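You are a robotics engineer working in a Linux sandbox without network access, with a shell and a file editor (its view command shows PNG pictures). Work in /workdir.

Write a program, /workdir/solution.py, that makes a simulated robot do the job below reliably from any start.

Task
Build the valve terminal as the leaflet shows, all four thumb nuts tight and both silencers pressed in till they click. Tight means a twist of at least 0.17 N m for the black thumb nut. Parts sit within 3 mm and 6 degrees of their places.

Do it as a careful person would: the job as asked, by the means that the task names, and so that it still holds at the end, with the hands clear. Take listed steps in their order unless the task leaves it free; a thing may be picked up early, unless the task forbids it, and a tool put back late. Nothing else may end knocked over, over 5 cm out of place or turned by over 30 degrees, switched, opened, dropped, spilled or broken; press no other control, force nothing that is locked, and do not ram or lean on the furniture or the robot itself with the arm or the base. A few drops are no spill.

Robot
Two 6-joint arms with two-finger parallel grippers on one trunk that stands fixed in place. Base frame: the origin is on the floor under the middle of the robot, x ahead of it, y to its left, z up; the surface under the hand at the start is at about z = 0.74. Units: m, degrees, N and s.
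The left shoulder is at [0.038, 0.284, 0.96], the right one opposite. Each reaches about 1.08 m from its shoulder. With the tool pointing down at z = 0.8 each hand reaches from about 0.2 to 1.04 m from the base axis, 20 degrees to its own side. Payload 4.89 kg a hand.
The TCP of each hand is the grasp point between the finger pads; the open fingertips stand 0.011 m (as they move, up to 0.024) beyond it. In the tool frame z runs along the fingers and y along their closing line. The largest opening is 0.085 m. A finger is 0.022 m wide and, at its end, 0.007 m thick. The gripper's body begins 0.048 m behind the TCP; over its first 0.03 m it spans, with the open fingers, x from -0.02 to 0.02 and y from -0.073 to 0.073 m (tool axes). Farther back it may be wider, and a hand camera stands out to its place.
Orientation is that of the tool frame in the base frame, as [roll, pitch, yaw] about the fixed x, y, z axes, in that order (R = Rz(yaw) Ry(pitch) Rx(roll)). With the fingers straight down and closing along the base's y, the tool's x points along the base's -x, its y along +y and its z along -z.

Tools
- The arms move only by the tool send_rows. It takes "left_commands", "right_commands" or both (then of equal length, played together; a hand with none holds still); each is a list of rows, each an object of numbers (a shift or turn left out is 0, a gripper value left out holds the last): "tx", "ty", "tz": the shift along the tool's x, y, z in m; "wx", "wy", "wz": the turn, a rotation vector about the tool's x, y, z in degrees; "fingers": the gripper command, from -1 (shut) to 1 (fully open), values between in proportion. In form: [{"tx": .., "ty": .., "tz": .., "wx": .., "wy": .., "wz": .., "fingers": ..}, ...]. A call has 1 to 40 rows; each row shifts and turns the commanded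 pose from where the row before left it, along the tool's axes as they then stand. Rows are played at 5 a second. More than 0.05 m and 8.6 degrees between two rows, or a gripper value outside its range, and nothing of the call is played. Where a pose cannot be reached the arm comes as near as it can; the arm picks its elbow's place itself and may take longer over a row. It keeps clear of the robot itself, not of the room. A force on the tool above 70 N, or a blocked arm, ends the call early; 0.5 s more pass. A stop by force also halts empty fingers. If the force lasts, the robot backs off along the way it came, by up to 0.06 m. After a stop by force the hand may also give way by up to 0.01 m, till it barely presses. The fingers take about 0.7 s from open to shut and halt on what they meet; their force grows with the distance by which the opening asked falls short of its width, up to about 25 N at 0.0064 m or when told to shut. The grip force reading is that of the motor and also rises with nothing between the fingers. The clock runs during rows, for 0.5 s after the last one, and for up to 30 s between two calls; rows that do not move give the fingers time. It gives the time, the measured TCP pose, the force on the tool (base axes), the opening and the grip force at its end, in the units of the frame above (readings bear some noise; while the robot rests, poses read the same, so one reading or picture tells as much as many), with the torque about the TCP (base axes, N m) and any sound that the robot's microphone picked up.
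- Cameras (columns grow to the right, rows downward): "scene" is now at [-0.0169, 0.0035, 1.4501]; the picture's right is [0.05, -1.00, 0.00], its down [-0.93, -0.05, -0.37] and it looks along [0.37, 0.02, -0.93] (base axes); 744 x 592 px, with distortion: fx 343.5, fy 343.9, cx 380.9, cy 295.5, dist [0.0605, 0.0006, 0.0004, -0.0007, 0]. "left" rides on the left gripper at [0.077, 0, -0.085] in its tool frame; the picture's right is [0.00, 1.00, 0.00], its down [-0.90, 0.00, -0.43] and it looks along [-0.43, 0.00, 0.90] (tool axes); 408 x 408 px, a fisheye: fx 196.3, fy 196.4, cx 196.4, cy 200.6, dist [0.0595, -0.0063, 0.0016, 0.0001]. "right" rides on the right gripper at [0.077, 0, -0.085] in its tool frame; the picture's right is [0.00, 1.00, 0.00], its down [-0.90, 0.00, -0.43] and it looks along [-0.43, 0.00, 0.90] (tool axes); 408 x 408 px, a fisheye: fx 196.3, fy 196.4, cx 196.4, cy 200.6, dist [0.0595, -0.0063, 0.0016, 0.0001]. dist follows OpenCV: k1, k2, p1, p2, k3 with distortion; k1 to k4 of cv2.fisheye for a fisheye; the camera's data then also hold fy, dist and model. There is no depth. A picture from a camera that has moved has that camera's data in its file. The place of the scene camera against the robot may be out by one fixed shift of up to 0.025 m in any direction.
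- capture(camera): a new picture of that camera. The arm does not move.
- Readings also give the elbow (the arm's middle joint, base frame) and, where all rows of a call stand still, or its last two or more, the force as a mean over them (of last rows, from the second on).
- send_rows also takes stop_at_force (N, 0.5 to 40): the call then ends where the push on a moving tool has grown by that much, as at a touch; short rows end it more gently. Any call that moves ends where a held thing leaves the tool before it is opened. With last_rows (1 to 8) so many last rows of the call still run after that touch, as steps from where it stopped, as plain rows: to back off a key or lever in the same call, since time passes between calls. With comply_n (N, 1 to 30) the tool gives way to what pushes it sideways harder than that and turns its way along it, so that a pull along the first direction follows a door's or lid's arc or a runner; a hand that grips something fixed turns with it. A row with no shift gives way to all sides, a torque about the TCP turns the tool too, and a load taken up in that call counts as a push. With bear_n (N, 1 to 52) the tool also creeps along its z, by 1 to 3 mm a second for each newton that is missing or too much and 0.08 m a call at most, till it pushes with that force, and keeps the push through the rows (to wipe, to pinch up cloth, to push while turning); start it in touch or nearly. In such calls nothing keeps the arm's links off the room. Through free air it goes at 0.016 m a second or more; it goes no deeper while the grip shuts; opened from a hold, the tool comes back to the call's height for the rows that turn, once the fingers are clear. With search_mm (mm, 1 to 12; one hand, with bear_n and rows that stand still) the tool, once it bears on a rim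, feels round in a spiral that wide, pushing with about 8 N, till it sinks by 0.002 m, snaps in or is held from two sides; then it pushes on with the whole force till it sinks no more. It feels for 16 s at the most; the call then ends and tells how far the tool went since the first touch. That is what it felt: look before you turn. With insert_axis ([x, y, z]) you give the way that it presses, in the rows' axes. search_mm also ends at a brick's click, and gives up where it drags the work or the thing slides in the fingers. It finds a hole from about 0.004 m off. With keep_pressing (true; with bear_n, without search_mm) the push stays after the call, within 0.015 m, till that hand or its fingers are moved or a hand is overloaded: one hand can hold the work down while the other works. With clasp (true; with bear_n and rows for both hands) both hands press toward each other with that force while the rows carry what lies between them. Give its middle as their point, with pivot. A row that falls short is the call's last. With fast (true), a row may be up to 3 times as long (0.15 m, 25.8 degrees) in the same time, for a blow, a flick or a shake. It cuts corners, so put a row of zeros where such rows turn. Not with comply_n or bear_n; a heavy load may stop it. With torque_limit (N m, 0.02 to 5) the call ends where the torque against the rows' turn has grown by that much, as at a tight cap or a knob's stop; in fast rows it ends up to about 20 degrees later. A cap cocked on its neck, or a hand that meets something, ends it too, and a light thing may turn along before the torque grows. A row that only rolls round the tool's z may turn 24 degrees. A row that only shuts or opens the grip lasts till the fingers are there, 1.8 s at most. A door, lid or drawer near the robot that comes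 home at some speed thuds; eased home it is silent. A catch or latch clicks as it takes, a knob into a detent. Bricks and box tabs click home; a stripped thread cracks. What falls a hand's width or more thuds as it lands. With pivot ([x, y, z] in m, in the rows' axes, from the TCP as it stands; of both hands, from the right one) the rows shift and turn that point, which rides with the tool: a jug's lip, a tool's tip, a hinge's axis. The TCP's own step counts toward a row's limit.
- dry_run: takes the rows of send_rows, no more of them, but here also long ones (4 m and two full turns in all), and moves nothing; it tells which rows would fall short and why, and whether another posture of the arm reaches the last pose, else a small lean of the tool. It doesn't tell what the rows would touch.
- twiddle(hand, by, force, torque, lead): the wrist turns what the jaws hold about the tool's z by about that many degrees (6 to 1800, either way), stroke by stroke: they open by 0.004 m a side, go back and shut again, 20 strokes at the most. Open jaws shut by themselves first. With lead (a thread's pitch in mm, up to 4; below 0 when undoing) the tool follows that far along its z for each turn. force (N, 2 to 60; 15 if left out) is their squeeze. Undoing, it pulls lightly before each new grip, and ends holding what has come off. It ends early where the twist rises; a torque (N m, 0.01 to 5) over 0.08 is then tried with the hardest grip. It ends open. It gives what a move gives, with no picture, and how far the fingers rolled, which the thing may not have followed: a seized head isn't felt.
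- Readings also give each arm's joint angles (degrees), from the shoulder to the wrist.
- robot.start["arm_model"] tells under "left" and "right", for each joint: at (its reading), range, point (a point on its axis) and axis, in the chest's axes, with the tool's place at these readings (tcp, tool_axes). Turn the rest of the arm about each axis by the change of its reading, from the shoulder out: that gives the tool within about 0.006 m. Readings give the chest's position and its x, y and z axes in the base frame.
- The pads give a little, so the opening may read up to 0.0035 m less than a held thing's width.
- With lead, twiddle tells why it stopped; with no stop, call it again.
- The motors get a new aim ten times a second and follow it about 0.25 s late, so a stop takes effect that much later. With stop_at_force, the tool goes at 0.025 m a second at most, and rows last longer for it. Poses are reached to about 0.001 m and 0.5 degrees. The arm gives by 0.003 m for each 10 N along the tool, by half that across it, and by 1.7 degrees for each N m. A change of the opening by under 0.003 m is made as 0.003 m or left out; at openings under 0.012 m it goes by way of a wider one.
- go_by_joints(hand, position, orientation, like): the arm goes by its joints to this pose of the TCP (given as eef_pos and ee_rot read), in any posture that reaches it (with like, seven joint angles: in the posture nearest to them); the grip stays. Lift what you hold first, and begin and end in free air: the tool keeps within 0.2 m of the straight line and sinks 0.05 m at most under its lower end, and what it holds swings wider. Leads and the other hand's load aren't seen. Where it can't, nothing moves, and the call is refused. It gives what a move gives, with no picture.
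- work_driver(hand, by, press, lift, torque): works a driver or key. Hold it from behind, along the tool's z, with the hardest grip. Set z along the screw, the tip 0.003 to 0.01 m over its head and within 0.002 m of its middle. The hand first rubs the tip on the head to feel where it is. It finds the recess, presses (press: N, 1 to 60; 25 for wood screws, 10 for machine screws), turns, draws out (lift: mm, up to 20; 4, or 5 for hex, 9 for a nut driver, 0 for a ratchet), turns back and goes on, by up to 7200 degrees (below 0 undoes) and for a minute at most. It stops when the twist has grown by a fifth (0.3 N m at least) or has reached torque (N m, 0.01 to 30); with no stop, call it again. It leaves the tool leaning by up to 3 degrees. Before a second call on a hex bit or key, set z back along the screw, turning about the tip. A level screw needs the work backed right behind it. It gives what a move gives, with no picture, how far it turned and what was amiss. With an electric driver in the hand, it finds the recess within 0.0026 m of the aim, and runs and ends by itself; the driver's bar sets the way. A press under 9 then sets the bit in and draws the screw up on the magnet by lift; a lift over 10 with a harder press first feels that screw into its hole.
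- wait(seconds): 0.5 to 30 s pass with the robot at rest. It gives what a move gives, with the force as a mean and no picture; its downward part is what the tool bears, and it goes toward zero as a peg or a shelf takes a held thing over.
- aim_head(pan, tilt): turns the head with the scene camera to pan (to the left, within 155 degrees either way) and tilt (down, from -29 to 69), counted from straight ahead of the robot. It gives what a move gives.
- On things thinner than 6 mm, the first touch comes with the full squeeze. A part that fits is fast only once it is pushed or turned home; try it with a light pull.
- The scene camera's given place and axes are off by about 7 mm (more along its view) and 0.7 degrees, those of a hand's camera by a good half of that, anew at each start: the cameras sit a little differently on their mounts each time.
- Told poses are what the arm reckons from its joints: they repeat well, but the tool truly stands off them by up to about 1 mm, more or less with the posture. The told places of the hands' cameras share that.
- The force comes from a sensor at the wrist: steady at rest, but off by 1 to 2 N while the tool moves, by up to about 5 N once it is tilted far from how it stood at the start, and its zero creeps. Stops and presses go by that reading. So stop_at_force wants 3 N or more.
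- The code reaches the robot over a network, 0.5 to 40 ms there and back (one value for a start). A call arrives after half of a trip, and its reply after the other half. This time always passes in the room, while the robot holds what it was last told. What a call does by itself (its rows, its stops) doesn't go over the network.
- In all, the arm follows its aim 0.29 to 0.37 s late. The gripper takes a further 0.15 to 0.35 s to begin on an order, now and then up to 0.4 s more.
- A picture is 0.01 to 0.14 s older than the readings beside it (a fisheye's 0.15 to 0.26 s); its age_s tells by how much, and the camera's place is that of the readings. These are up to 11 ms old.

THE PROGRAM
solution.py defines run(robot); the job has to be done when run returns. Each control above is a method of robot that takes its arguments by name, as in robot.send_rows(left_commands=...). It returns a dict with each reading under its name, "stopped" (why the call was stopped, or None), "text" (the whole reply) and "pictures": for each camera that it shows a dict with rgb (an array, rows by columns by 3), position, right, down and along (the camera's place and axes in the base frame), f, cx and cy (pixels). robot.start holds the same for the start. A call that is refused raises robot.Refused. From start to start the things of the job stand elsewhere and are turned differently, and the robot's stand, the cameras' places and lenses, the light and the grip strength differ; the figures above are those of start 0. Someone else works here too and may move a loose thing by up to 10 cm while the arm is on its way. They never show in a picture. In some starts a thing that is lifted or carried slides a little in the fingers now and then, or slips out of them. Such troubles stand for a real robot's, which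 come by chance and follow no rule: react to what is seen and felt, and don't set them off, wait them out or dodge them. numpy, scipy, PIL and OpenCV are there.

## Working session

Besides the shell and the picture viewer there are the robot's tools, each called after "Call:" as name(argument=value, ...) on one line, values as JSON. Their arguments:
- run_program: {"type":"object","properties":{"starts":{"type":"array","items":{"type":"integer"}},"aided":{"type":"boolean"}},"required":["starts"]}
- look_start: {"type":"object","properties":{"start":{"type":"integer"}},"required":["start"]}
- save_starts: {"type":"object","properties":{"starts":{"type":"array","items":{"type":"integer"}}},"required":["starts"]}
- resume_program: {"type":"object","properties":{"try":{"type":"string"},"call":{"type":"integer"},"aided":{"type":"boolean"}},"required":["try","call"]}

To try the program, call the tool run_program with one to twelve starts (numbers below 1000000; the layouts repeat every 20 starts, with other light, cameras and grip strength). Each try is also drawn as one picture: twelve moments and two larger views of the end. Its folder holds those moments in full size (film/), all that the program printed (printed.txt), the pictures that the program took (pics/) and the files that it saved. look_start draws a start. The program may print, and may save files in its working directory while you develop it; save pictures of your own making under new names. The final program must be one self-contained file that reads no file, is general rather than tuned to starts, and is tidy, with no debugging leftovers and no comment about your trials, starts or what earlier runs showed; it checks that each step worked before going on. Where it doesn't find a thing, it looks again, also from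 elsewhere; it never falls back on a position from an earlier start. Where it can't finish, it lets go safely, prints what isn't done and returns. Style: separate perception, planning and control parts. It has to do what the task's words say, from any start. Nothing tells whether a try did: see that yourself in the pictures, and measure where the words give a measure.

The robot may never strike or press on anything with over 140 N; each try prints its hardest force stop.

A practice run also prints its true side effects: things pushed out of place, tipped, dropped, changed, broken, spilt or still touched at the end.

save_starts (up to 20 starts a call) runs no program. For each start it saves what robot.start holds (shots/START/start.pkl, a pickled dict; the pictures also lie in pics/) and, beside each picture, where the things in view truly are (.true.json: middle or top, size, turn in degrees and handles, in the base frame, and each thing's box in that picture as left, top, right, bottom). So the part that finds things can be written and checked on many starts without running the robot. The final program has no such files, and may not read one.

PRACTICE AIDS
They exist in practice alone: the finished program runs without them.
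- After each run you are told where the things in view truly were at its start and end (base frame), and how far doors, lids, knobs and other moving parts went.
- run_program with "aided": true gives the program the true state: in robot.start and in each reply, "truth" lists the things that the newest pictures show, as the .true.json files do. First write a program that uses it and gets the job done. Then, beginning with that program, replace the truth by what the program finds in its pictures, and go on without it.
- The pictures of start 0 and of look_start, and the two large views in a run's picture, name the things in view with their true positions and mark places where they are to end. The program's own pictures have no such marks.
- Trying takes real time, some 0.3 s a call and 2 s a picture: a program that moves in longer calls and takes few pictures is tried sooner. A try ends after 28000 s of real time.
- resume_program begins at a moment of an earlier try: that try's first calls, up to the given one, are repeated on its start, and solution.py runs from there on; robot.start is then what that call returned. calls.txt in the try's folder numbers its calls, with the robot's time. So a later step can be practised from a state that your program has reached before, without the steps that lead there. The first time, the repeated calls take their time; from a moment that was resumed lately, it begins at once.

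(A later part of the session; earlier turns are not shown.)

```bash
cd /workdir/dev; cat src/g_bench.py src/f_fixtures.py; cat src/c_things.py
```

```text
class Bench:
    """What is known of the things on the table."""

    MANIFOLD_SLACK = np.array([0.002, 0.002, 1e-6, 1e-3, 1e-3, 0.7])

    def __init__(self, picture, mat):
        self.mat, self.area = mat, mat.pose
        self.leaflet = find_leaflet(picture, mat)
        self.manifold = find_manifold([picture], mat, self.leaflet)
        self.loose = []
        self.filled = {}  # for each slot with a part in it, how high that stands above its place

    def seat(self, slot, height=0.0):
        return self.manifold.pose @ pose(np.array(slot.place) * MM + Z * height)

    def seated(self, slot, height=0.0):
        return Part(slot.kind.shape, self.seat(slot, height), slot.kind, 1.0)

    @property
    def mounted(self):
        return [self.seated(slot, height) for slot, height in self.filled.items()]

    @property
    def assembly(self):
        """The manifold and the parts on it as one body."""
        solids = [solid.moved(np.array(slot.place) * MM + Z * height)
                  for slot, height in self.filled.items() for solid in slot.kind.shape.solids]
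        return Body(Shape(*MANIFOLD.solids, *solids), self.manifold.pose)

    @property
    def terrain(self):
        return Terrain(self.area, [self.mat, self.manifold, *self.mounted])

    @property
    def stray(self):
        """The highest of the loose parts that lie on the manifold; None if there are none."""
        terrain = self.terrain
        strays = [part for kind in KINDS for part in self.spares(kind)[0] if terrain.is_raised(part.middle)]
        return max(strays, key=lambda part: part.middle[2], default=None)

    def obstacles(self, without=None):
        return [*(Body(shape, self.mat.pose) for shape in (TABLE, WALL, *NEIGHBOURS)), self.mat, self.leaflet,
                self.manifold, *self.mounted, *(part for part in self.loose if part is not without)]

    def spares(self, kind):
        """The loose parts of a kind, and how many more there must be somewhere."""
        needed = sum(slot.kind is kind and slot not in self.filled for slot in LEAFLET_STEPS)
        parts = sorted((part for part in self.loose if part.kind is kind), key=lambda part: -part.quality)[:needed]
        return parts, needed - len(parts)

    def nooks(self, point):
        """Places between the mounted valves where a part that fell near a point may lie hidden, the nearest first."""
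        places = [carry(self.manifold.pose, ((slot.place[0] + 26) * MM, 0, 0))
                  for slot in self.filled if slot.kind in VALVES]
        return sorted((place for place in places if np.linalg.norm((place - point)[:2]) < 0.2),
                      key=lambda place: np.linalg.norm(place - point))

    def hindrance(self, part, slot):
        """The other loose part that comes nearest to this one or to its slot; None if all keep away."""
        gaps = {other: min(other.distance(body, 0.06) for body in (part, self.seated(slot)))
                for other in self.loose if other is not part}
        return min((other for other in gaps if gaps[other] < 0.06), key=gaps.get, default=None)

    def neighbour(self, part):
        """The slot next to a loose part from which the topmost part can simply be lifted; None if there is none."""
        x = carry(inverse(self.manifold.pose), part.middle)[0] / MM
        topmost = {slot.place[0]: slot for slot in LEAFLET_STEPS if slot in self.filled}
        near = [slot for slot in topmost.values() if not slot.rest and self.seated(slot).distance(part, 0.05) < 0.05]
        return min(near, key=lambda slot: abs(slot.place[0] - x) + slot.place[2] / 5, default=None)

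    def unmount(self, slot):
        """Count the part in a slot as a loose one again, and give it."""
        self.loose.append(self.seated(slot, self.filled.pop(slot)))
        return self.loose[-1]

    def survey(self, pictures):
        """A survey of the pictures in which all that is not loose is accounted for."""
        survey = Survey(pictures, self.assembly)
        survey.confine(self.area)
        for body in (self.mat, self.leaflet, self.manifold, *self.mounted):
            survey.explain(body, grow=3)
        return survey

    def refine_furniture(self, pictures):
        """Measure the mat and the leaflet anew, and lay the work area along the table's front edge."""
        survey = Survey(pictures)
        self.mat = survey.adjust(self.mat, SLIDE / 2, 4)
        self.area = survey.adjust(Body(BRINK, self.mat.pose), np.array([0.008, 0, 0, 0, 0, 1]), 2).pose
        survey.confine(self.area)
        survey.explain(self.manifold)
        self.leaflet = survey.adjust(self.leaflet, SLIDE / 2, 3)

    def track_manifold(self, pictures, others=()):
        """Follow the manifold in close pictures, by its own edges if they show. Tells whether it was found."""
        for trial, screens, share in ((replace(self.manifold), self.mounted, 0.37), (self.assembly, [], 0.28)):
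            if fit_edges(trial, pictures, [*screens, *others], self.MANIFOLD_SLACK, reach=3) > share:
                self.manifold.pose = trial.pose
                return True
        return False

    def regain_manifold(self, pictures):
        """Look for the manifold all round its place, as it may have been moved."""
        steps, known = np.arange(-0.12, 0.13, 0.03), self.assembly
        found = Survey(pictures).place(grid_of(known.shape, known.pose, steps, steps, (-25, 0, 25)), SLIDE)
        fit_edges(found, pictures, [], 3 * self.MANIFOLD_SLACK, reach=6)
        self.manifold.pose = best_by_edges([known, found], pictures, [], self.MANIFOLD_SLACK).pose

    def update_parts(self, pictures, near=None, hints=()):
        """Drop the parts that are gone, add new ones, and measure anew what lies at the point near."""
        survey = self.survey(pictures)

        def remains(part):
            if near is not None and np.linalg.norm(part.middle - near) < 0.02:
                return False
            views = [view for view in survey.views(part.middle, 4) if angle_between(view.eye - part.middle, Z) < 55]
            return len(views) < 2 or survey.quality(part, views) > -0.4

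        self.loose = [part for part in self.loose if remains(part)]
        for part in self.loose:
            survey.explain(part)
        for part in find_parts(survey, self.terrain, [self.manifold, *self.mounted, *self.loose], near, hints):
            if all(part.distance(other, MM) > -0.004 for other in self.mounted):
                self.loose = [other for other in self.loose if part.distance(other, MM) > -0.004] + [part]

    def confirm(self, part, pictures):
        """Whether the last of the pictures still shows the part at its place; if so, that is refined."""
        survey, others = self.survey(pictures[-1:]), [other for other in self.loose if other is not part]
        for other in others:
            survey.explain(other)
        if survey.quality(part, pictures[-1:], if_hidden=0.6) < 0.15:
            return False
        tilt, screens = 0.05 if is_level(part) else 2, [self.manifold, *self.mounted, *others]
        fit_edges(part, pictures, screens, [0.002, 0.002, 0.001, tilt, tilt, 2], reach=3)
        return True

    def is_seated(self, slot, pictures):
        """Whether the pictures show a part at its place in a slot."""
        guesses = [self.seated(slot, height) for height in np.arange(0, slot.entry, 0.003)]
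        part = best_by_edges(guesses, pictures, [self.manifold, *self.mounted], [0.001, 0.001, 0.001, 0.5, 0.5, 3])
        return alike(part.pose, self.seat(slot), 0.005, 5) and Survey(pictures).quality(part, pictures) > 0.1

    def measure_coil(self, slot, pictures):
        """The pose of a mounted coil, which is free to swing round its stud until its nut is tight."""
        guesses = [Body(COIL, self.seat(slot) @ turned(Z * yaw)) for yaw in sorted(range(-90, 91, 5), key=abs)]
        others = [self.seated(other, height) for other, height in self.filled.items() if other is not slot]
        return best_by_edges(guesses, pictures, [self.manifold, *others], [0.001, 0.001, 0.0005, 0.1, 0.1, 3]).pose


def best_by_edges(guesses, pictures, others, slack, axes=np.eye(3)):
    """The guess that fits the edges best; a later one has to be clearly better than an earlier one."""
    best, most = None, -1
    for guess in guesses:
        share = fit_edges(guess, pictures, others, slack, axes, reach=2)
        if share > most + 0.06:
            best, most = guess, share
    return best


def measure_load(load, picture):
    """The pose of a held part in the tool frame. It may have slid between the pads, and tipped a little."""
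    tool = picture.carrier
    held, closing = Body(load.shape, tool @ load.pose), tool[:3, 1]
    across = unit(np.cross(closing, Z))
    up = np.cross(across, closing)
    overlap = max((carry(held.pose, load.shape.corners) - carry(tool, Z * fingertip(load.grasp.width))) @ up)
    drops = sorted(np.arange(-0.008, max(overlap, 0.013), 0.002), key=abs)
    guesses = [held.moved(-up * drop, closing * tip) for tip in (0, -2.5, 2.5) for drop in drops]
    fit = best_by_edges(guesses, [picture], [], [2e-4, 5e-5, 0.002, 0.05, 1, 0.05], np.c_[across, closing, up])
    return inverse(tool) @ fit.pose if np.linalg.norm(fit.middle - held.middle) > 0.0018 else load.pose

def grid_of(shape, frame, xs, ys, yaws):
    return [Body(shape, frame @ pose((x, y, 0), spin(Z * yaw))) for x, y, yaw in itertools.product(xs, ys, yaws)]


SLIDE = np.array([0.02, 0.02, 0, 0, 0, 4])


def find_mat(picture):
    survey = Survey([picture])
    guesses = grid_of(MAT, pose(Z * MAT_TOP), np.arange(0.3, 1, 0.05), np.arange(-0.3, 0.31, 0.1), (-105, -90, -75))
    mat = survey.place(guesses, SLIDE)
    return mat if survey.quality(mat, [picture]) > 0.2 else None


def find_leaflet(picture, mat):
    survey = Survey([picture])
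    survey.confine(mat.pose)
    behind = shifted(mat.pose, Z * (TABLE_HEIGHT - MAT_TOP))
    return survey.place(grid_of(LEAFLET, behind, np.arange(-0.3, 0.31, 0.05), np.arange(0.26, 0.48, 0.04), [0]), SLIDE)


def find_manifold(pictures, mat, leaflet):
    """Roughly where the manifold stands on the mat; it may be the other way round."""
    survey = Survey(pictures)
    survey.confine(mat.pose)
    survey.explain(leaflet)
    guesses = grid_of(Shape(*MANIFOLD.hull[:2]), shifted(mat.pose, Z * (MANIFOLD_TOP - MAT_TOP)),
                      np.arange(-0.32, 0.33, 0.04), np.arange(-0.12, 0.13, 0.04), range(0, 180, 20))
    return Body(MANIFOLD, survey.place(guesses, SLIDE).pose)


def orient_manifold(manifold, pictures):
    """The manifold as close pictures show it, the right way round."""
    survey = Survey(pictures)
    guesses = [Body(MANIFOLD, manifold.pose @ turned(Z * yaw)) for yaw in (0, 180)]
    return survey.place(guesses, SLIDE, halvings=4)


def calibrate(manifold, pictures):
    """Correct a hand camera's mount and the manifold's pose, tried both ways round, from views of the manifold.

    Gives the share of the edges that agree."""
    camera, survey, trials = pictures[0].camera, Survey(pictures), []
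    moved = lambda change, by: manifold.moved((*change[:2], 0) - by, Z * change[2])
    for _ in range(2):
        camera.mount = CAMERA_MOUNT
        change = climb(lambda c: sum(survey.match(moved(c, p.pose[:3, :3] @ c[3:]), p) for p in pictures),
                       np.array([0.004, 0.004, 2, 0.004, 0.004, 0.004]), 2)
        manifold.pose, camera.mount = moved(change, 0 * Z).pose, camera.mount @ pose(change[3:])
        for reach in (6, 3):
            share = fit_edges(manifold, pictures, [], [0.01, 0.01, 2e-5, 1e-3, 1e-3, 3], reach=reach, calibrate=True)
        trials.append((share, manifold.pose, camera.mount))
        manifold.pose = manifold.pose @ turned(Z * 180)
    share, manifold.pose, camera.mount = max(trials, key=lambda trial: trial[0])
    return share
# =====================================================================================
# The things of the job, and the hand.  Shapes are given in mm.
# =====================================================================================

TABLE_HEIGHT = 0.74
MAT_TOP = TABLE_HEIGHT + 0.012
MANIFOLD_TOP = MAT_TOP + 0.0374
STATIONS = (-104, -52, 0, 52)
STUD_Y = 24
PORTS = ((109.7, 25), (109.7, -25))


def fingertip(width):
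    """How far the fingertips stand beyond the TCP at an opening; they move on an arc."""
    return np.sqrt(0.0572 ** 2 - (width / 2 - 0.0052) ** 2) - 0.0325


@functools.lru_cache(maxsize=None)
def hand_shape(width_mm):
    """The gripper, its camera and the wrist in the tool frame."""
    tip, pad = fingertip(width_mm * MM) / MM, width_mm / 2
    links = (((-11, 11), [(pad, tip), (pad + 7.5, tip), (pad + 13, tip - 16), (pad + 13, tip - 38), (pad, tip - 38)]),
             ((-14, 14), [(pad + 3, tip - 39), (pad + 14, tip - 38), (pad + 31, tip - 45), (pad + 3, tip - 53)]),
             ((-20, 20), [(pad + 2, tip - 42), (pad + 13, tip - 45), (19, -84), (7, -84)]),
             ((-14, 14), [(pad + 15, tip - 48), (pad + 31, tip - 45), (69, -68), (66, -90), (20, -90)]))
    fingers = [slab(x, [(side * y, z) for y, z in outline]) for x, outline in links for side in (1, -1)]
    return Shape(*fingers, box((-20, 20), (-42, 42), (-97, -52)), box((-57, 38), (-38, 38), (-115, -76)),
                 cylinder(0, 0, 44, (-200, -97)), box((38, 100), (-17, 17), (-116, -78)))


CAMERA_MOUNT = pose((0.077, 0, -0.0843), spin(Y * -25.5) @ spin(Z * 90))
ARM_COLUMN = Shape(cylinder(0, 0, 85, (-260, 140)))
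UPPER_ARM = Shape(cylinder(0, 0, 60, (-70, 480)))
PARKED_ARM = Shape(box((-450, 100), (-130, 130), (-60, 300)))

TABLE = Shape(box((-800, 800), (-190, 490), (-70, -12)))
WALL = Shape(box((-1500, 1500), (490, 600), (-12, 1500)))
NEIGHBOURS = [Shape(box(x, (100, 490), (-12, 290))) for x in ((-1200, -730), (730, 1200))]
WORK_AREA = box((-570, 570), (-168, 440), (-13, -12))
BRINK = Shape(*(box((-500, 500), y, (-12.02, -12), paint)
                for y, paint in (((-220, -171), "grey"), ((-171, -159), "wood"))))
MAT = Shape(box((-400, 400), (-160, 160), (-12, 0), "teal"),
            box((-106, 66), (-155, -137), (0, 0.02), "grey", mark=True, sharp=False),
            *(cylinder(310, y, 10.5, (0, 18), "print", sharp=False) for y in (40, 100)))
LEAFLET = Shape(slab((-210, 210), [(-96, 0), (96, 0), (39, 265)], "print"))
MANIFOLD = Shape(
    box((-145, 145), (-66, 66), (-38, -30), "grey"),
    box((-130, 130), (-46, 46), (-30, 0), "grey"),
    *(spot(x, y, 0, 3.8, "black") for x in STATIONS for y in (-16, -4, 8)),
    box((-122, 70), (-64, -46), (-30, -9), "print", sharp=False),
    *(cylinder(x, STUD_Y, 2.8, (0, 27 if x > 0 else 71), "grey") for x in STATIONS),
    *(cylinder(x, -30, 2.5, (0, 10), "grey") for x in STATIONS),
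    *(solid for x, y in PORTS for solid in (cylinder(x, y, 7.5, (0, 18), "grey"), spot(x, y, 18, 4.2, "black"))))


def valve_shape(paint):
    return Shape(box((-13, 13), (-45, 45), (0, 30), paint), spot(0, STUD_Y, 30, 3.2, "black"),
                 box((-12, 12), (-44, 8), (30, 44), paint), patch((-11, 11), (-21.5, -5.5), 44, "grey"),
                 spot(0, -34.4, 44.5, 3.5, "yellow"))


PLATE = Shape(box((-13, 13), (-45, 45), (0, 16), "red"),
              *(spot(0, y, z, 3.2, "black", facing) for y in (STUD_Y, -30) for z, facing in ((16, 1), (0, -1))),
              patch((-9.5, 9.5), (-10, -6), 16, "lettering"))
COIL = Shape(box((-14, 14), (-16, 16), (0, 30), "black"),
             spot(0, 0, 30, 3.2, "black"), spot(0, 0, 0, 3.2, "black", facing=-1),
             box((-11, 11), (16, 30), (5, 25), "grey"), spot(0, 23.5, 25.5, 2.2, "yellow"))
NUT = Shape(cylinder(0, 0, 7, (0, 5), "black"), spot(0, 0, 0, 3.2, "black", facing=-1),
            cylinder(0, 0, 12.5, (5, 15), "black"), spot(0, 0, 15, 3.2, "black"))
SILENCER = Shape(cylinder(0, 0, 4, (0, 16), "grey"), cylinder(0, 0, 9, (16, 52), "grey"),
                 cylinder(0, 0, 9, (52, 55), "grey", top_radius=7))


@dataclass(eq=False)
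class Kind:
    """A kind of part. In its own frame z is up when it is mounted."""
    name: str
    shape: Shape
    pinches: tuple  # closing axis, width, spot between the pads, and how far past it the fingertips may go
    edges: tuple  # closing axis, width, and the x, y and z of further spots that will do at a pinch
    stands: tuple  # the directions that may point up when it is set down on the mat
    round: bool = False
    twins: tuple = ()  # axes of half turns that leave its outline the same
    slants: tuple = ()  # tilts at which it may lean on an edge while its outline hardly shows it
    slot_lean: float = 1  # how far the hand may lean while mounting it

    @property
    def paint(self):
        return self.shape.solids[0].paint

    @property
    def rests(self):
        """The directions that may point up when it is found on a flat surface."""
        return (Z, X, -Z) if self.round else (Z, X, -X, Y, -Y, -Z)


UPRIGHT, ON_END, ON_SIDE = ((0, 0, 1),), ((0, 1, 0), (0, -1, 0)), ((1, 0, 0), (-1, 0, 0))
ALONG = (-40, -20, 0, 20, 40)
VALVES = [Kind(f"{paint} valve", valve_shape(paint), stands=UPRIGHT + ON_END + ON_SIDE,
               pinches=((X, 26, (0, 0, 20), (10, 5, 0)), (X, 26, (0, -16, 22), (10, 5)), (X, 26, (0, 16, 16), (8, 4)),
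                        (Z, 44, (0, -10, 22), (9, 4, 1, -2, -5, -8))),
               edges=((X, 26, [0], ALONG, (5, 25)), (X, 24, [0], (-39, -18, 3), [39]), (Y, 52, [0], [-18], [37]),
                      (Z, 44, (-7, 7), (-39, -18, 3), [22]), (Z, 30, (-8, 8), (22, 40), [15])))
          for paint in ("blue", "green", "orange")]
RED_PLATE = Kind("red plate", PLATE, stands=UPRIGHT + ON_END + ON_SIDE, twins=(X, Y, Z),
                 pinches=(*((X, 26, (0, y, 9), (5, 3, 1, -1.5, -5)) for y in (0, -16, 16)),
                          (Z, 16, (0, 0, 8), (9, 4, 1, -2, -5))),
                 edges=((X, 26, [0], ALONG, (4, 12)), (Z, 16, (-8, 8), ALONG, [8])))
SOLENOID = Kind("coil", COIL, stands=UPRIGHT + ON_END[:1] + ON_SIDE, twins=(Y,),
                pinches=((X, 28, (0, 0, 18), (8, 4, 0)), (Y, 46, (0, 7, 15), (8, 4, 0, -3, -6)),
                         (Z, 30, (0, 0, 15), (8, 4, 0, -3, -6))),
                edges=((X, 28, [0], (-11, 11), (5, 25)), (Z, 30, (-9, 9), (-11, 11), [15]),
                       (Y, 46, (-6, 6), [7], (10, 20)), (X, 22, [0], [25], (10, 20)), (Z, 20, (-6, 6), [25], [15])))
THUMB_NUT = Kind("thumb nut", NUT, stands=UPRIGHT + ON_END, round=True, slants=(28, 55, 125, 152),
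                 pinches=((X, 25, (0, 0, 10), (6, 3, 0.5, -1.5)), (X, 25, (0, 0, 15), (9, 6, 4)),
                          (Z, 15, (0, 0, 7.5), (6, 3, -1)), (X, 25, (0, 0, 0), (9, 7.5, 6))),
                 edges=((X, 25, [0], [0], (8, 12)), (Z, 15, [0], (-3, 3), [7.5]), (X, 14, [0], [0], [2.5])))
MUFFLER = Kind("silencer", SILENCER, stands=ON_END, round=True, slot_lean=62,
               pinches=((X, 18, (0, 0, 38), (6, 3, 1, -1)), (Z, 55, (0, 0, 27.5), (6, 3))),
               edges=((X, 18, [0], [0], (20, 34, 48)), (Z, 55, [0], [0], [27.5]), (X, 8, [0], [0], [4])))
KINDS = (*VALVES, RED_PLATE, SOLENOID, THUMB_NUT, MUFFLER)


@dataclass(eq=False)
class Part(Body):
    kind: Kind = None
    quality: float = 0.0


@dataclass(eq=False)
class Slot:
    """A part's place on the manifold, in mm.

    The part meets its stud or port at the height entry above that place, and stays at the
    height rest until it is screwed or pressed home."""
    name: str
    kind: Kind
    place: tuple
    entry: float
    rest: float = 0.0

    @property
    def foot(self):
        """Where the axis of the stud or port meets the part's underside, in m."""
        x, y, z = self.place
        return np.array([x, y or STUD_Y, z]) * MM


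LEAFLET_STEPS = (
    *(Slot(valve.name, valve, (x, 0, 0), 71 * MM) for valve, x in zip(VALVES, STATIONS)),
    Slot("red plate", RED_PLATE, (STATIONS[3], 0, 0), 27 * MM),
    *(Slot(f"coil on the {valve.name}", SOLENOID, (x, STUD_Y, 30), 41 * MM) for valve, x in zip(VALVES, STATIONS)),
    Slot("thumb nut on the red plate", THUMB_NUT, (STATIONS[3], STUD_Y, 16), 11 * MM, 5.7 * MM),
    *(Slot(f"thumb nut on the {valve.name}", THUMB_NUT, (x, STUD_Y, 60), 11 * MM, 5.7 * MM)
      for valve, x in zip(VALVES, STATIONS)),
    *(Slot(f"silencer {number}", MUFFLER, (*port, 2), 16 * MM, 2.7 * MM) for number, port in enumerate(PORTS, 1)))
```

```bash
cd /workdir/dev; sed -n 1,290p src/q_job.py
```

```text
def spread_views(earlier, slant):
    """A merit for viewpoints: that far off the vertical, and away from the earlier directions."""
    return lambda tool, sight: (min([60] + [angle_between(sight, other) for other in earlier]) / 40
                                - abs(angle_between(sight, Z) - slant) / 40)


class Lookout:
    """Takes the hands where their cameras see what the bench needs to know. One hand works, the other is parked."""

    TRAVEL_WIDTH = 0.04

    def __init__(self, robot):
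        self.robot, self.hands = robot, [Hand(robot, name) for name in HANDS]
        self.hand = self.bench = None
        self.sweeps = 0

    def use(self, arm):
        """Make the hand of that arm the working one; with None both are parked."""
        if self.hand and self.hand.arm is not arm:
            middle = pointing_down((0.45, 0.25 * self.hand.arm.side, 1.1))
            obstacles = self.bench.obstacles()
            if not self.hand.travel(self.hand.arm.park, obstacles) and not (
                    self.hand.travel(middle, obstacles) and self.hand.travel(self.hand.arm.park, obstacles)):
                raise Setback("there is no way to park the arm")
        self.hand = next((hand for hand in self.hands if hand.arm is arm), None)
        return self.hand

    def take_stock(self):
        for hand in self.hands:
            hand.move(raised(hand.aim, 1.15), hand.arm.park)
            hand.set_opening(self.TRAVEL_WIDTH)
        self.hand = None
        self.look_over_table()
        for hand in self.hands:
            self.use(hand.arm)
            self.calibrate_camera()
        self.sweep()

    def look_over_table(self):
        for pan, tilt in ((0, 55), (0, 65), (25, 55), (-25, 55), (0, 40)):
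            self.robot.aim_head(pan=pan, tilt=tilt)
            data = self.robot.capture(camera="scene")["pictures"]["scene"]
            axes = Rotation.from_matrix(np.c_[data["right"], data["down"], data["along"]]).as_matrix()
            picture = Picture(data["rgb"], Camera(data, pose()), pose(data["position"], axes))
            mat = find_mat(picture)
            if mat:
                self.bench = Bench(picture, mat)
                return
        raise Setback("the work mat is nowhere to be seen")

    def look(self, target, distance, merit, more_obstacles=()):
        """A list with one picture of the target from the best viewpoint; empty if none can be reached."""
        obstacles = self.bench.obstacles() + list(more_obstacles)
        failed = []
        for tool in self.hand.space(obstacles).viewpoints(self.hand.aim, target, distance, merit):
            if any(alike(tool, other, 0.06, 45) for other in failed):
                continue
            if self.hand.travel(tool, obstacles):
                return [self.hand.picture()]
            failed.append(tool)
            if len(failed) == 12:
                break
        return []

    def look_round(self, target, distance, count, slant=25, earlier=()):
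        """The earlier pictures and so many more of the target, each from another side."""
        pictures = list(earlier)
        for _ in range(count):
            merit = spread_views([unit(p.eye - target) for p in pictures], slant)
            new = self.look(target, distance, merit)
            if not new and len(pictures) < 2 and not self.hand.load:
                self.use(next(hand.arm for hand in self.hands if hand is not self.hand))
                new = self.look(target, distance, merit)
            pictures += new
        if len(pictures) < 2:
            raise Setback("the camera cannot get to where it should look from")
        return pictures

    def calibrate_camera(self):
        """Learn how the working hand's camera sits on its mount, and where the manifold stands."""
        bench = self.bench
        doubt = [bench.leaflet.moved(-bench.mat.pose[:3, 1] * 0.05)]

        def rolled(yaw):
            wanted = pointing_down(0 * Z, yaw * self.hand.arm.side)
            return lambda tool, sight: sight[2] - gap(tool, wanted)[1] / 60

        for distance in (0.28, 0.36, 0.24):
            pictures = self.look(bench.manifold.middle, distance, rolled(0), doubt)
            if not pictures:
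                continue
            bench.manifold = orient_manifold(bench.manifold, pictures)
            middle = carry(bench.manifold.pose, (-0.026, 0, 0))
            for yaw in (-100, -10, 80):
                pictures += self.look(middle, 0.17, rolled(yaw), doubt)
            pictures += self.look(middle, 0.2, lambda tool, sight: -angle_between(sight, Z - 0.6 * X) / 30, doubt)
            if calibrate(bench.manifold, pictures) > 0.42:
                bench.refine_furniture(pictures)
                return
            bench.manifold = find_manifold(pictures, bench.mat, bench.leaflet)
        raise Setback("the manifold cannot be made out")

    def sweep(self):
        """Look over the whole work area, each time from other places."""
        across, rows, slant = (((0, 0.21, 0.42), (-0.1, 0.12), 0), ((0.08, 0.28, 0.48), (-0.14, 0.02, 0.22), 25),
                               ((-0.05, 0.14, 0.35, 0.5), (-0.08, 0.1, 0.3), 35))[self.sweeps % 3]
        self.sweeps += 1
        pictures = []
        for hand in sorted(self.hands, key=lambda hand: hand is not self.hand):
            self.use(hand.arm)
            for number, y in enumerate(rows):
                for x in across[::(-1) ** number]:
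                    target = carry(self.bench.mat.pose, (-hand.arm.side * x, y, 0))
                    pictures += self.look(target, 0.27, lambda tool, sight: -abs(angle_between(sight, Z) - slant) / 30
                                          - gap(tool, pointing_down(0 * Z))[1] / (100 + 10 * slant))
        self.bench.refine_furniture(pictures)
        self.bench.update_parts(pictures)

    def search_near(self, point):
        """Look for parts round a point, and make sure of the manifold if that is in view."""
        target = np.r_[point[:2], max(MAT_TOP, self.bench.terrain.height(point)) + 0.02]
        pictures = self.look_round(target, 0.24, 3)
        if np.linalg.norm(self.bench.manifold.middle - target) < 0.2 and not self.bench.track_manifold(pictures):
            self.bench.regain_manifold(pictures)
        self.bench.update_parts(pictures, target)

    def examine(self, part):
        """The part as close pictures show it, and those pictures."""
        point, pictures = part.middle, []
        for slant in (25, 38):
            pictures = self.look_round(point, 0.17, 2, slant, pictures)
            self.bench.update_parts(pictures, point, [part])
            found = [other for other in self.bench.loose
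                     if other.kind is part.kind and np.linalg.norm(other.middle - point) < 0.02]
            if found and found[0].pose[2, 2] > 0.998 and not self.bench.terrain.uneven(point):
                break
        if not found:
            raise Setback(f"the {part.kind.name} is no longer where it was seen")
        return found[0], pictures


def next_probe(touches):
    """The likeliest offset of a hole, given the offsets tried and their touches' heights over its rim.

    A low touch was in the hole's chamfer."""
    offsets = np.array(list(itertools.product(np.arange(-10, 11), np.arange(-10, 11), [0]))) * 0.5 * MM
    odds, rim = np.exp(-0.5 * np.sum(offsets ** 2, axis=1) / 0.0015 ** 2), max([0] + [height for _, height in touches])
    for offset, height in touches:
        away = np.linalg.norm(offsets - offset, axis=1)
        odds[away < 0.6 * MM] *= 1e-4
        odds[away <= 1.7 * MM] *= 10 if height < rim - 1.5 * MM else 0.5
    return offsets[odds.argmax()]


class Fitter:
    """Builds the terminal, step by step as the leaflet lists them."""

    ATTEMPTS, KNOCKS = 20, 4
    CLEAR_OF_STUDS = 0.095
    PITCH = MM
    FIRM_TWIST, LEAST_TWIST = 0.27, 0.21  # N m; a tight thumb nut takes 0.17
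    WIGGLES = ((0, 0), (0, 0), (3, 0), (0, 1.3), (0, -1.3), (-3, 0), (6, 0), (0, 2.6), (0, -2.6))

    def __init__(self, robot):
        self.robot, self.lookout = robot, Lookout(robot)
        self.failed_grasps, self.spots_used, self.last_handled = [], [], None

    @property
    def bench(self):
        return self.lookout.bench

    @property
    def hand(self):
        return self.lookout.hand

    @property
    def open_slots(self):
        return [slot for slot in LEAFLET_STEPS if not self.bench or self.bench.filled.get(slot) != 0]

    def build(self):
        attempts = collections.Counter()
        while self.open_slots:
            slot = self.open_slots[0]
            attempts[slot] += 1
            if attempts[slot] > self.ATTEMPTS:
                raise RuntimeError(f"the {slot.name} could not be fitted")
            if sum(hand.knocks for hand in self.lookout.hands) > self.KNOCKS:
                raise RuntimeError("the arms keep meeting something that was not seen")
            try:
                self.work_on(slot)
            except (Setback, self.robot.Refused) as reason:
                print(f"{slot.name}: {reason}")
                self.get_clear()

    def work_on(self, slot):
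        if not self.lookout.sweeps:
            self.lookout.take_stock()
        self.put_aside()
        if slot not in self.bench.filled:
            self.advance(slot)
        elif slot.kind is THUMB_NUT:
            self.tighten(slot)
        else:
            self.press_home(slot)

    def get_clear(self):
        """Lift the hand off the work. A part that has slipped but still hangs in the fingers is first let down."""
        hand = self.hand
        with contextlib.suppress(Setback):
            if hand:
                hand.rest()
            if hand and hand.grips_something and not hand.load:
                hand.feel(shifted(hand.aim, Z * (TABLE_HEIGHT - hand.aim[2, 3])), 0.004)
                hand.set_opening(min(hand.width + SPREAD_TO_TAKE, 0.085))
                hand.withdraw()
            if hand and hand.aim[2, 3] < TABLE_HEIGHT + 0.2:
                hand.feel(shifted(hand.aim, Z * 0.05), 0.005, 10)

    def planner(self, part, slot):
        def penalty(hand):
            return lambda tool: 0.5 * (hand is not self.hand) + 1.5 * sum(
                alike(tool, failed, 0.008, 20) for failed in self.failed_grasps)
        return Planner(self.bench, part, slot, {hand.arm: penalty(hand) for hand in self.lookout.hands},
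                       self.spots_used)

    def choose_part(self, slot):
        """A loose part for the slot. If one has gone missing, it is looked for first."""
        lookout, spares = self.lookout, lambda: self.bench.spares(slot.kind)
        point, self.last_handled = self.last_handled, None
        if point is not None:
            searches = [functools.partial(lookout.search_near, spot) for spot in (point, *self.bench.nooks(point))]
            for search in [*searches, lookout.sweep]:
                if spares()[1]:
                    search()
        while not spares()[0]:
            if lookout.sweeps > 3:
                raise RuntimeError(f"no {slot.kind.name} can be found")
            lookout.sweep()
        seat = self.bench.seat(slot)[:3, 3]
        return min(spares()[0], key=lambda part: np.linalg.norm(part.middle - seat))

    def advance(self, slot):
        """Make one move toward filling the slot, or else one that makes room. The manifold is cleared first."""
        part = self.choose_part(slot)
        if self.bench.stray:
            return self.dig_out(self.bench.stray)
        self.check_coil_under(slot)
        part, pictures = self.inspect(part, slot)
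        if not self.transfer(part, pictures, slot):
            hindrance = self.bench.hindrance(part, slot)
            if not (hindrance and self.transfer(*self.inspect(hindrance))):
                self.dig_out(part)

    def check_coil_under(self, slot):
        """A coil that has been swung round its stud counts as a loose part again, so that it is mounted anew."""
        for below in [other for other in self.bench.filled if other.kind is SOLENOID]:
            if below.place[0] == slot.place[0]:
                frame = self.bench.measure_coil(below, self.lookout.look_round(self.bench.seated(below).middle, 0.2, 2))
                if gap(frame, self.bench.seat(below))[1] > 3.5:
                    self.bench.unmount(below).pose = frame
                    raise Setback(f"the {below.name} has been turned")

    def dig_out(self, part):
        """Bring a part to a free spot, or else take off an unfastened part that is mounted beside it."""
        if not self.transfer(*self.inspect(part)):
            neighbour = self.bench.neighbour(part)
            if not (neighbour and self.transfer(self.bench.unmount(neighbour), [])):
                raise Setback(f"there is no way to take the {part.kind.name}")

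    def inspect(self, part, slot=None):
        """Examine a part with the hand that is likely to take it."""
        first = next(self.planner(part, slot).transfers(), None)
        self.lookout.use(first.arm if first else min((hand.arm for hand in self.lookout.hands),
                                                     key=lambda arm: np.linalg.norm(arm.base - part.middle)))
        self.last_handled = part.middle
        return self.lookout.examine(part)

    def transfer(self, part, pictures, slot=None):
        """Bring a part to the slot, or put it where it can be taken better. Tells whether there was a way."""
        transfer = self.approach(part, slot)
        if not transfer:
            return False
        self.take(part, transfer.grasp, pictures)
        if not self.carry_over(transfer.target, self.CLEAR_OF_STUDS - slot.place[2] * MM if transfer.final else 0.03):
            self.failed_grasps.append(part.pose @ transfer.grasp.pose)
            raise Setback(f"there is no way to carry the {part.kind.name}")
        if transfer.final:
            self.mount(slot, inverse(self.bench.seat(slot)) @ transfer.target)
```

```bash
cd /workdir/dev; sed -n 290,540p src/q_job.py; cat rl.py
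```

```text
            self.mount(slot, inverse(self.bench.seat(slot)) @ transfer.target)
        else:
            self.set_down(transfer.target)
        return True

    def approach(self, part, slot):
        """Bring a hand before the part, for the best transfer that the robot can carry out; None if there is none."""
        for transfer in self.planner(part, slot).transfers():
            hand, grip = self.lookout.use(transfer.arm), transfer.grasp.pose
            start, end = part.pose @ grip, transfer.target @ grip
            if (hand.reaches(backed(start, STAND_OFF), start, shifted(start, Z * 0.1))
                    and hand.reaches(shifted(end, Z * 0.1), end, backed(end, STAND_OFF))
                    and hand.travel(backed(start, STAND_OFF), self.bench.obstacles())):
                return transfer
        return None

    def take(self, part, grasp, pictures):
        hand = self.hand
        hand.set_opening(grasp.opening)
        if not self.bench.confirm(part, pictures + [hand.picture()]):
            raise Setback(f"the {part.kind.name} has moved")
        tool = part.pose @ grasp.pose
        hand.move(backed(tool, STAND_OFF - 0.005))
        if not hand.feel(tool, 0.005, 5):
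            hand.move(tool)
        arrived = alike(hand.tool, tool, 0.003, 2)
        if arrived:
            hand.set_opening(0)
        if arrived and hand.holds(grasp.width):
            self.bench.loose.remove(part)
            off = (inverse(tool) @ hand.tool)[:3, 3] * (1, 0, 1)
            hand.load = Load(part.shape, inverse(grasp.pose @ pose(off)), part.kind, part.quality, grasp)
            space = hand.space(self.bench.obstacles())
            lifts = [shifted(hand.aim, Z * height) for height in (0.03, 0.05, 0.07, 0.09)]
            if not hand.feel(next((lift for lift in lifts if space.room(lift) > 0.005), lifts[-1]), 0.005, 12):
                return
        self.failed_grasps += [tool, tool @ turned(Z * 180)]
        trouble = "is caught on something" if hand.load else "did not come between the fingers"
        hand.let_go(grasp.opening)
        hand.withdraw()
        raise Setback(f"the {part.kind.name} {trouble}")

    def carry_over(self, frame, height):
        """Carry the load to that height above a pose of its own. Tells whether there was a way."""
        try:
            return self.hand.travel(shifted(frame @ inverse(self.hand.load.pose), Z * height), self.bench.obstacles())
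        finally:
            self.last_handled = self.hand.tool[:3, 3]

    def set_down(self, frame):
        """Lower the load toward a pose of its own till it rests on something, and let go."""
        hand, load = self.hand, self.hand.load
        tool = frame @ inverse(load.pose)
        if not hand.feel(shifted(tool, Z * 0.006), 0.003):
            hand.feel(shifted(tool, -Z * 0.008))
        self.bench.loose.append(Part(load.shape, hand.tool @ load.pose, load.kind, load.quality))
        self.spots_used.append(frame[:3, 3])
        hand.let_go(load.grasp.width + SPREAD_TO_LET_GO)
        hand.withdraw()

    def put_aside(self):
        """Set down on the mat what the working hand still holds."""
        if not (self.hand and self.hand.load):
            return
        hand, load = self.hand, self.hand.load
        planner = self.planner(Part(load.shape, hand.aim @ load.pose, load.kind), None)
        now_up = planner.part.pose[2, :3]
        for up in [*sorted(load.grasp.stands, key=lambda up: -(now_up @ up)), now_up]:
            for frame in itertools.islice(planner.spots(hand.arm, load.grasp, hand.aim, up), 8):
                if hand.reaches(frame @ load.grasp.pose) and self.carry_over(frame, 0.03):
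                    return self.set_down(frame)
        self.set_down(shifted(planner.part.pose, Z * (TABLE_HEIGHT - planner.part.middle[2])))

    def sight_slot(self):
        """Measure the manifold, and the load if there is one, in a new picture."""
        hand, picture, held = self.hand, self.hand.picture(), []
        if hand.load:
            hand.load.pose = measure_load(hand.load, picture)
            if hand.load.slide > 0.011:
                raise Setback(f"the {hand.load.kind.name} has slid too far in the fingers")
            held = [Body(hand.load.shape, picture.carrier @ hand.load.pose)]
        if not self.bench.track_manifold([picture], held):
            self.bench.regain_manifold(self.lookout.look_round(self.bench.manifold.middle, 0.27, 2))
            raise Setback("the manifold was not where it had been")
        return picture

    def mount(self, slot, spun):
        """Put the load on its stud or into its port, spun as planned if it is round."""
        hand, load = self.hand, self.hand.load
        seated = lambda: self.bench.seat(slot) @ spun @ inverse(load.pose)
        self.sight_slot()
        hand.move(raised(seated(), hand.aim[2, 3]))
        if hand.feel(shifted(seated(), Z * (slot.entry + 0.01)), 0.005):
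            raise Setback("something stands over the slot")
        self.sight_slot()
        hand.snaps = 0
        self.slide_home(slot, self.find_entry(slot, seated()))
        if lean_of(hand.aim) > 10 and not hand.is_hemmed_in():
            raise Setback(f"the {slot.kind.name} went down beside its place")
        hand.let_go(load.grasp.width + SPREAD_TO_LET_GO)
        hand.withdraw()
        picture = self.sight_slot()
        if not slot.rest and not self.bench.is_seated(slot, [picture]):
            pictures = self.lookout.look_round(self.bench.seated(slot).middle, 0.2, 2, 38, [picture])
            if not self.bench.is_seated(slot, pictures):
                raise Setback(f"the {slot.kind.name} does not sit at its place")
        self.bench.filled[slot] = slot.rest
        self.last_handled, self.spots_used, self.lookout.sweeps = None, [], 1

    def find_entry(self, slot, seated):
        """Probe till the load goes over its stud or into its port. Gives the tool's pose for its place below."""
        hand, touches = self.hand, []
        while len(touches) < 24:
            offset = next_probe(touches)
            tool = shifted(seated, offset)
            above = shifted(tool, Z * (slot.entry + 0.004))
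            hand.move(raised(hand.aim, above[2, 3]), above)
            hand.feel(shifted(tool, Z * (slot.entry - 0.005)), force=5)
            height = (hand.tool - tool)[2, 3] - slot.entry
            if height < -0.003:
                return tool
            touches.append((offset, height))
        hand.move(shifted(hand.aim, Z * 0.02))
        raise Setback(f"the {slot.kind.name} does not go on")

    def slide_home(self, slot, tool):
        """Lower the load till it rests. If it lands too high it is tipped and swung a little, at last drawn off."""
        hand = self.hand
        for tip, yaw in self.WIGGLES:
            height = (hand.aim - tool)[2, 3]
            pivot = self.bench.manifold.pose @ pose(slot.foot + Z * min(slot.entry - height, 0.03))
            wiggled = pivot @ turned((tip, 0, yaw)) @ inverse(pivot) @ tool
            if tip or yaw:
                hand.move(shifted(wiggled, Z * (height + 0.003)))
            if not (height > 0.02 and hand.feel(shifted(wiggled, Z * 0.018), 0.004, 10)
                    or hand.feel(shifted(wiggled, Z * (slot.rest - 0.005)), force=5 if slot.rest else 8)):
                hand.move(shifted(tool, Z * (slot.entry + 0.015)))
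                raise Setback(f"the {slot.kind.name} comes to rest on nothing")
            if (hand.tool - wiggled)[2, 3] < slot.rest + min(0.006, (slot.entry - slot.rest) / 2):
                return
        if not hand.feel(shifted(tool, Z * (slot.entry + 0.015)), 0.004, 15):
            raise Setback(f"the {slot.kind.name} does not slide down")

    def go_over(self, slot, choose):
        """Bring a hand above a slot. choose gives for an arm a tool pose there, or None."""
        for hand in sorted(self.lookout.hands, key=lambda hand: hand is not self.hand):
            tool = choose(hand.arm)
            if tool is not None and self.lookout.use(hand.arm).travel(backed(tool, STAND_OFF), self.bench.obstacles()):
                return hand
        raise Setback(f"no hand gets to the {slot.name}")

    def lost(self, slot):
        """Count a slot as empty again, so that its part is looked for round it. Gives the setback."""
        self.last_handled = self.bench.seated(slot, self.bench.filled.pop(slot)).middle
        return Setback(f"the {slot.kind.name} is not where it was put")

    def tighten(self, slot):
        """Run a thumb nut down with a light grip, stroke by stroke, and tighten it with a firm one."""
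        bench, grasp = self.bench, max(grasps_of(THUMB_NUT), key=lambda grasp: -grasp.cost - lean_of(grasp.pose))
        place = lambda: (bench.seat(slot, 1.5 * MM) @ grasp.pose)[:3, 3]
        around = [body for body in bench.obstacles() if gap(body.pose, bench.seat(slot, bench.filled[slot]))[0] > 1e-6]
        ranges = {hand.arm: screwing_range(hand.arm, around, pointing_down(place()), grasp.width)
                  for hand in self.lookout.hands}
        hand = self.go_over(slot, lambda arm: pointing_down(place(), ranges[arm][0]) if len(ranges[arm]) > 8 else None)
        yaws, opening = ranges[hand.arm], grasp.width + SPREAD_TO_LET_GO
        hand.set_opening(opening)
        self.sight_slot()
        start, stroke = pointing_down(place(), yaws[0]), yaws[0] - yaws[-1]
        hand.move(backed(start, STAND_OFF - 0.005))
        try:
            if hand.feel(start, 0.005, 5):
                raise Setback("the fingers did not get round the thumb nut")
            self.screw(slot, start, stroke, grasp.width)
        finally:
            hand.let_go(opening)
            hand.withdraw()
        bench.filled[slot] = 0.0

    def screw(self, slot, start, stroke, width):
        """The nut is tight when it is down and two strokes with the firm grip have ended at the torque limit."""
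        hand, heights, snug, stops, limit = self.hand, self.bench.filled, False, 0, self.FIRM_TWIST
        for _ in range(int(2.5 * slot.rest / self.PITCH * 360 / stroke)):
            hand.move(start)
            hand.set_opening(0 if snug else width - 0.0035)
            if not hand.holds(width):
                raise self.lost(slot)
            if snug:
                angle, resisted = hand.roll(min(stroke, 120), per_row=4, torque_limit=limit)
                stops += resisted
                limit = self.FIRM_TWIST if resisted else max(self.LEAST_TWIST, limit - 0.03)
            else:
                angle, resisted = hand.roll(stroke, advance=self.PITCH * stroke / 360, torque_limit=0.1)
            heights[slot] -= self.PITCH * angle / 360
            if stops == 2 and heights[slot] > 2 * self.PITCH:
                raise Setback("the thumb nut binds before it is down")
            if stops == 2:
                return
            snug = resisted or stops > 0 or heights[slot] < -0.7 * self.PITCH
            hand.set_opening(width + SPREAD_TO_LET_GO)
            hand.roll(-angle)
        raise Setback("the thumb nut does not get tight")

    def press_home(self, slot):
        """Press a silencer in with the tips of the shut fingers till it clicks."""
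        bench, snaps = self.bench, self.hand.snaps
        place = lambda: carry(bench.seat(slot), Z * (SILENCER.high[2] + fingertip(0)))

        def choose(arm):
            space, tools = Space(arm, bench.obstacles(), 0), [pointing_down(place(), yaw) for yaw in range(0, 360, 30)]
            return min((tool for tool in tools if space.room(shifted(tool, Z * 0.008)) > 0.003), default=None,
                       key=lambda tool: arm.strain(tool) + gap(tool, self.hand.aim)[1] / 300)

        hand = self.go_over(slot, choose)
        hand.set_opening(0)
        self.sight_slot()
        tool, hand.snaps = pose(place(), hand.aim[:3, :3]), snaps
        hand.move(shifted(tool, Z * 0.012))
        there = hand.feel(shifted(tool, -Z * 0.004))
        for force in (20, 28, 36):
            if there and not hand.snaps:
                hand.bear(force)
        height = (hand.tool - tool)[2, 3]
        hand.withdraw()
        hand.set_opening(Lookout.TRAVEL_WIDTH)
        if not there:
            raise self.lost(slot)
        if not hand.snaps and height > slot.rest / 2:
            raise Setback("the silencer did not click")
        bench.filled[slot] = 0.0

    def finish(self):
        """Put down what is still held, take the hands away, and tell what is not done."""
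        for step in (self.put_aside, lambda: self.lookout.use(None)):
            try:
                step()
            except (Setback, self.robot.Refused) as reason:
                print(reason)
        missing = [slot.name for slot in self.open_slots]
        print("Not done: " + ", ".join(missing) if missing else "The valve terminal is built.")


def run(robot):
    fitter = Fitter(robot)
    try:
        fitter.build()
    except Exception as reason:
        print(f"Stopping: {reason}")
    fitter.finish()
exec(open('lab.py').read())
K={k.name:k for k in KINDS}
class Run:
    def __init__(s,name):
        s.dir=glob.glob(f'/workdir/runs/{name}*')[0]; s.S=pickle.load(open(s.dir+'/shots.pkl','rb')); s.cams={}
        for x in s.S:
            if x['cam'] not in s.cams: s.cams[x['cam']]=Camera(x,np.eye(4) if x['cam']=='scene' else CAMERA_MOUNT)
            if 'mount' in x: s.cams[x['cam']].mount=x['mount']
    def pic(s,i):
        x=s.S[i]; h=x['cam']
        if h=='scene': return Picture(x['rgb'],s.cams[h],pose(x['position'],ortho(np.stack([x['right'],x['down'],x['along']],1))))
        return Picture(x['rgb'],s.cams[h],tool_of(x['read'],h),hand_shape(round((x['load'][3] if 'load' in x else x['read'][h+'_width'])*1000)))
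    def truth(s,i,word,near):
        T=[t for t in s.S[i]['truth'] if word in t['name']]
        return min(T,key=lambda t:np.linalg.norm(np.array(t['centre'])-near)) if T else None
SL={s.name:s for s in LEAFLET_STEPS}
def arms_from(n=0):
    st=pickle.load(open(f'/workdir/shots/{n%20}/start.pkl','rb')); return {h:Arm(st['arm_model'][h],np.array(st['chest position'])) for h in HANDS}
def updates(r): return [(i,u) for i,x in enumerate(r.S) for u in x.get('updates',[])]
def restore(r,u):
    b=Bench.__new__(Bench); b.mat=Body(MAT,u["B"]); b.area=u.get("A",u["B"]); b.leaflet=Body(LEAFLET,u['L']); b.manifold=Body(MANIFOLD,u['M'])
    b.filled={SL[k]:v for k,v in u['filled'].items()}; b.loose=[Part(K[k].shape,T,K[k],q) for k,T,q in u['loose']]
    P=[]
    for i,m,t in zip(u['ids'],u['mounts'],u['teals']):
        c=r.cams[r.S[i]['cam']]; c.mount=m; c.teal=t; p=r.pic(i); p.id=i; P.append(p)
    return b,P,u['near'],[Part(K[k].shape,T,K[k]) for k,T in u['hints']]
```

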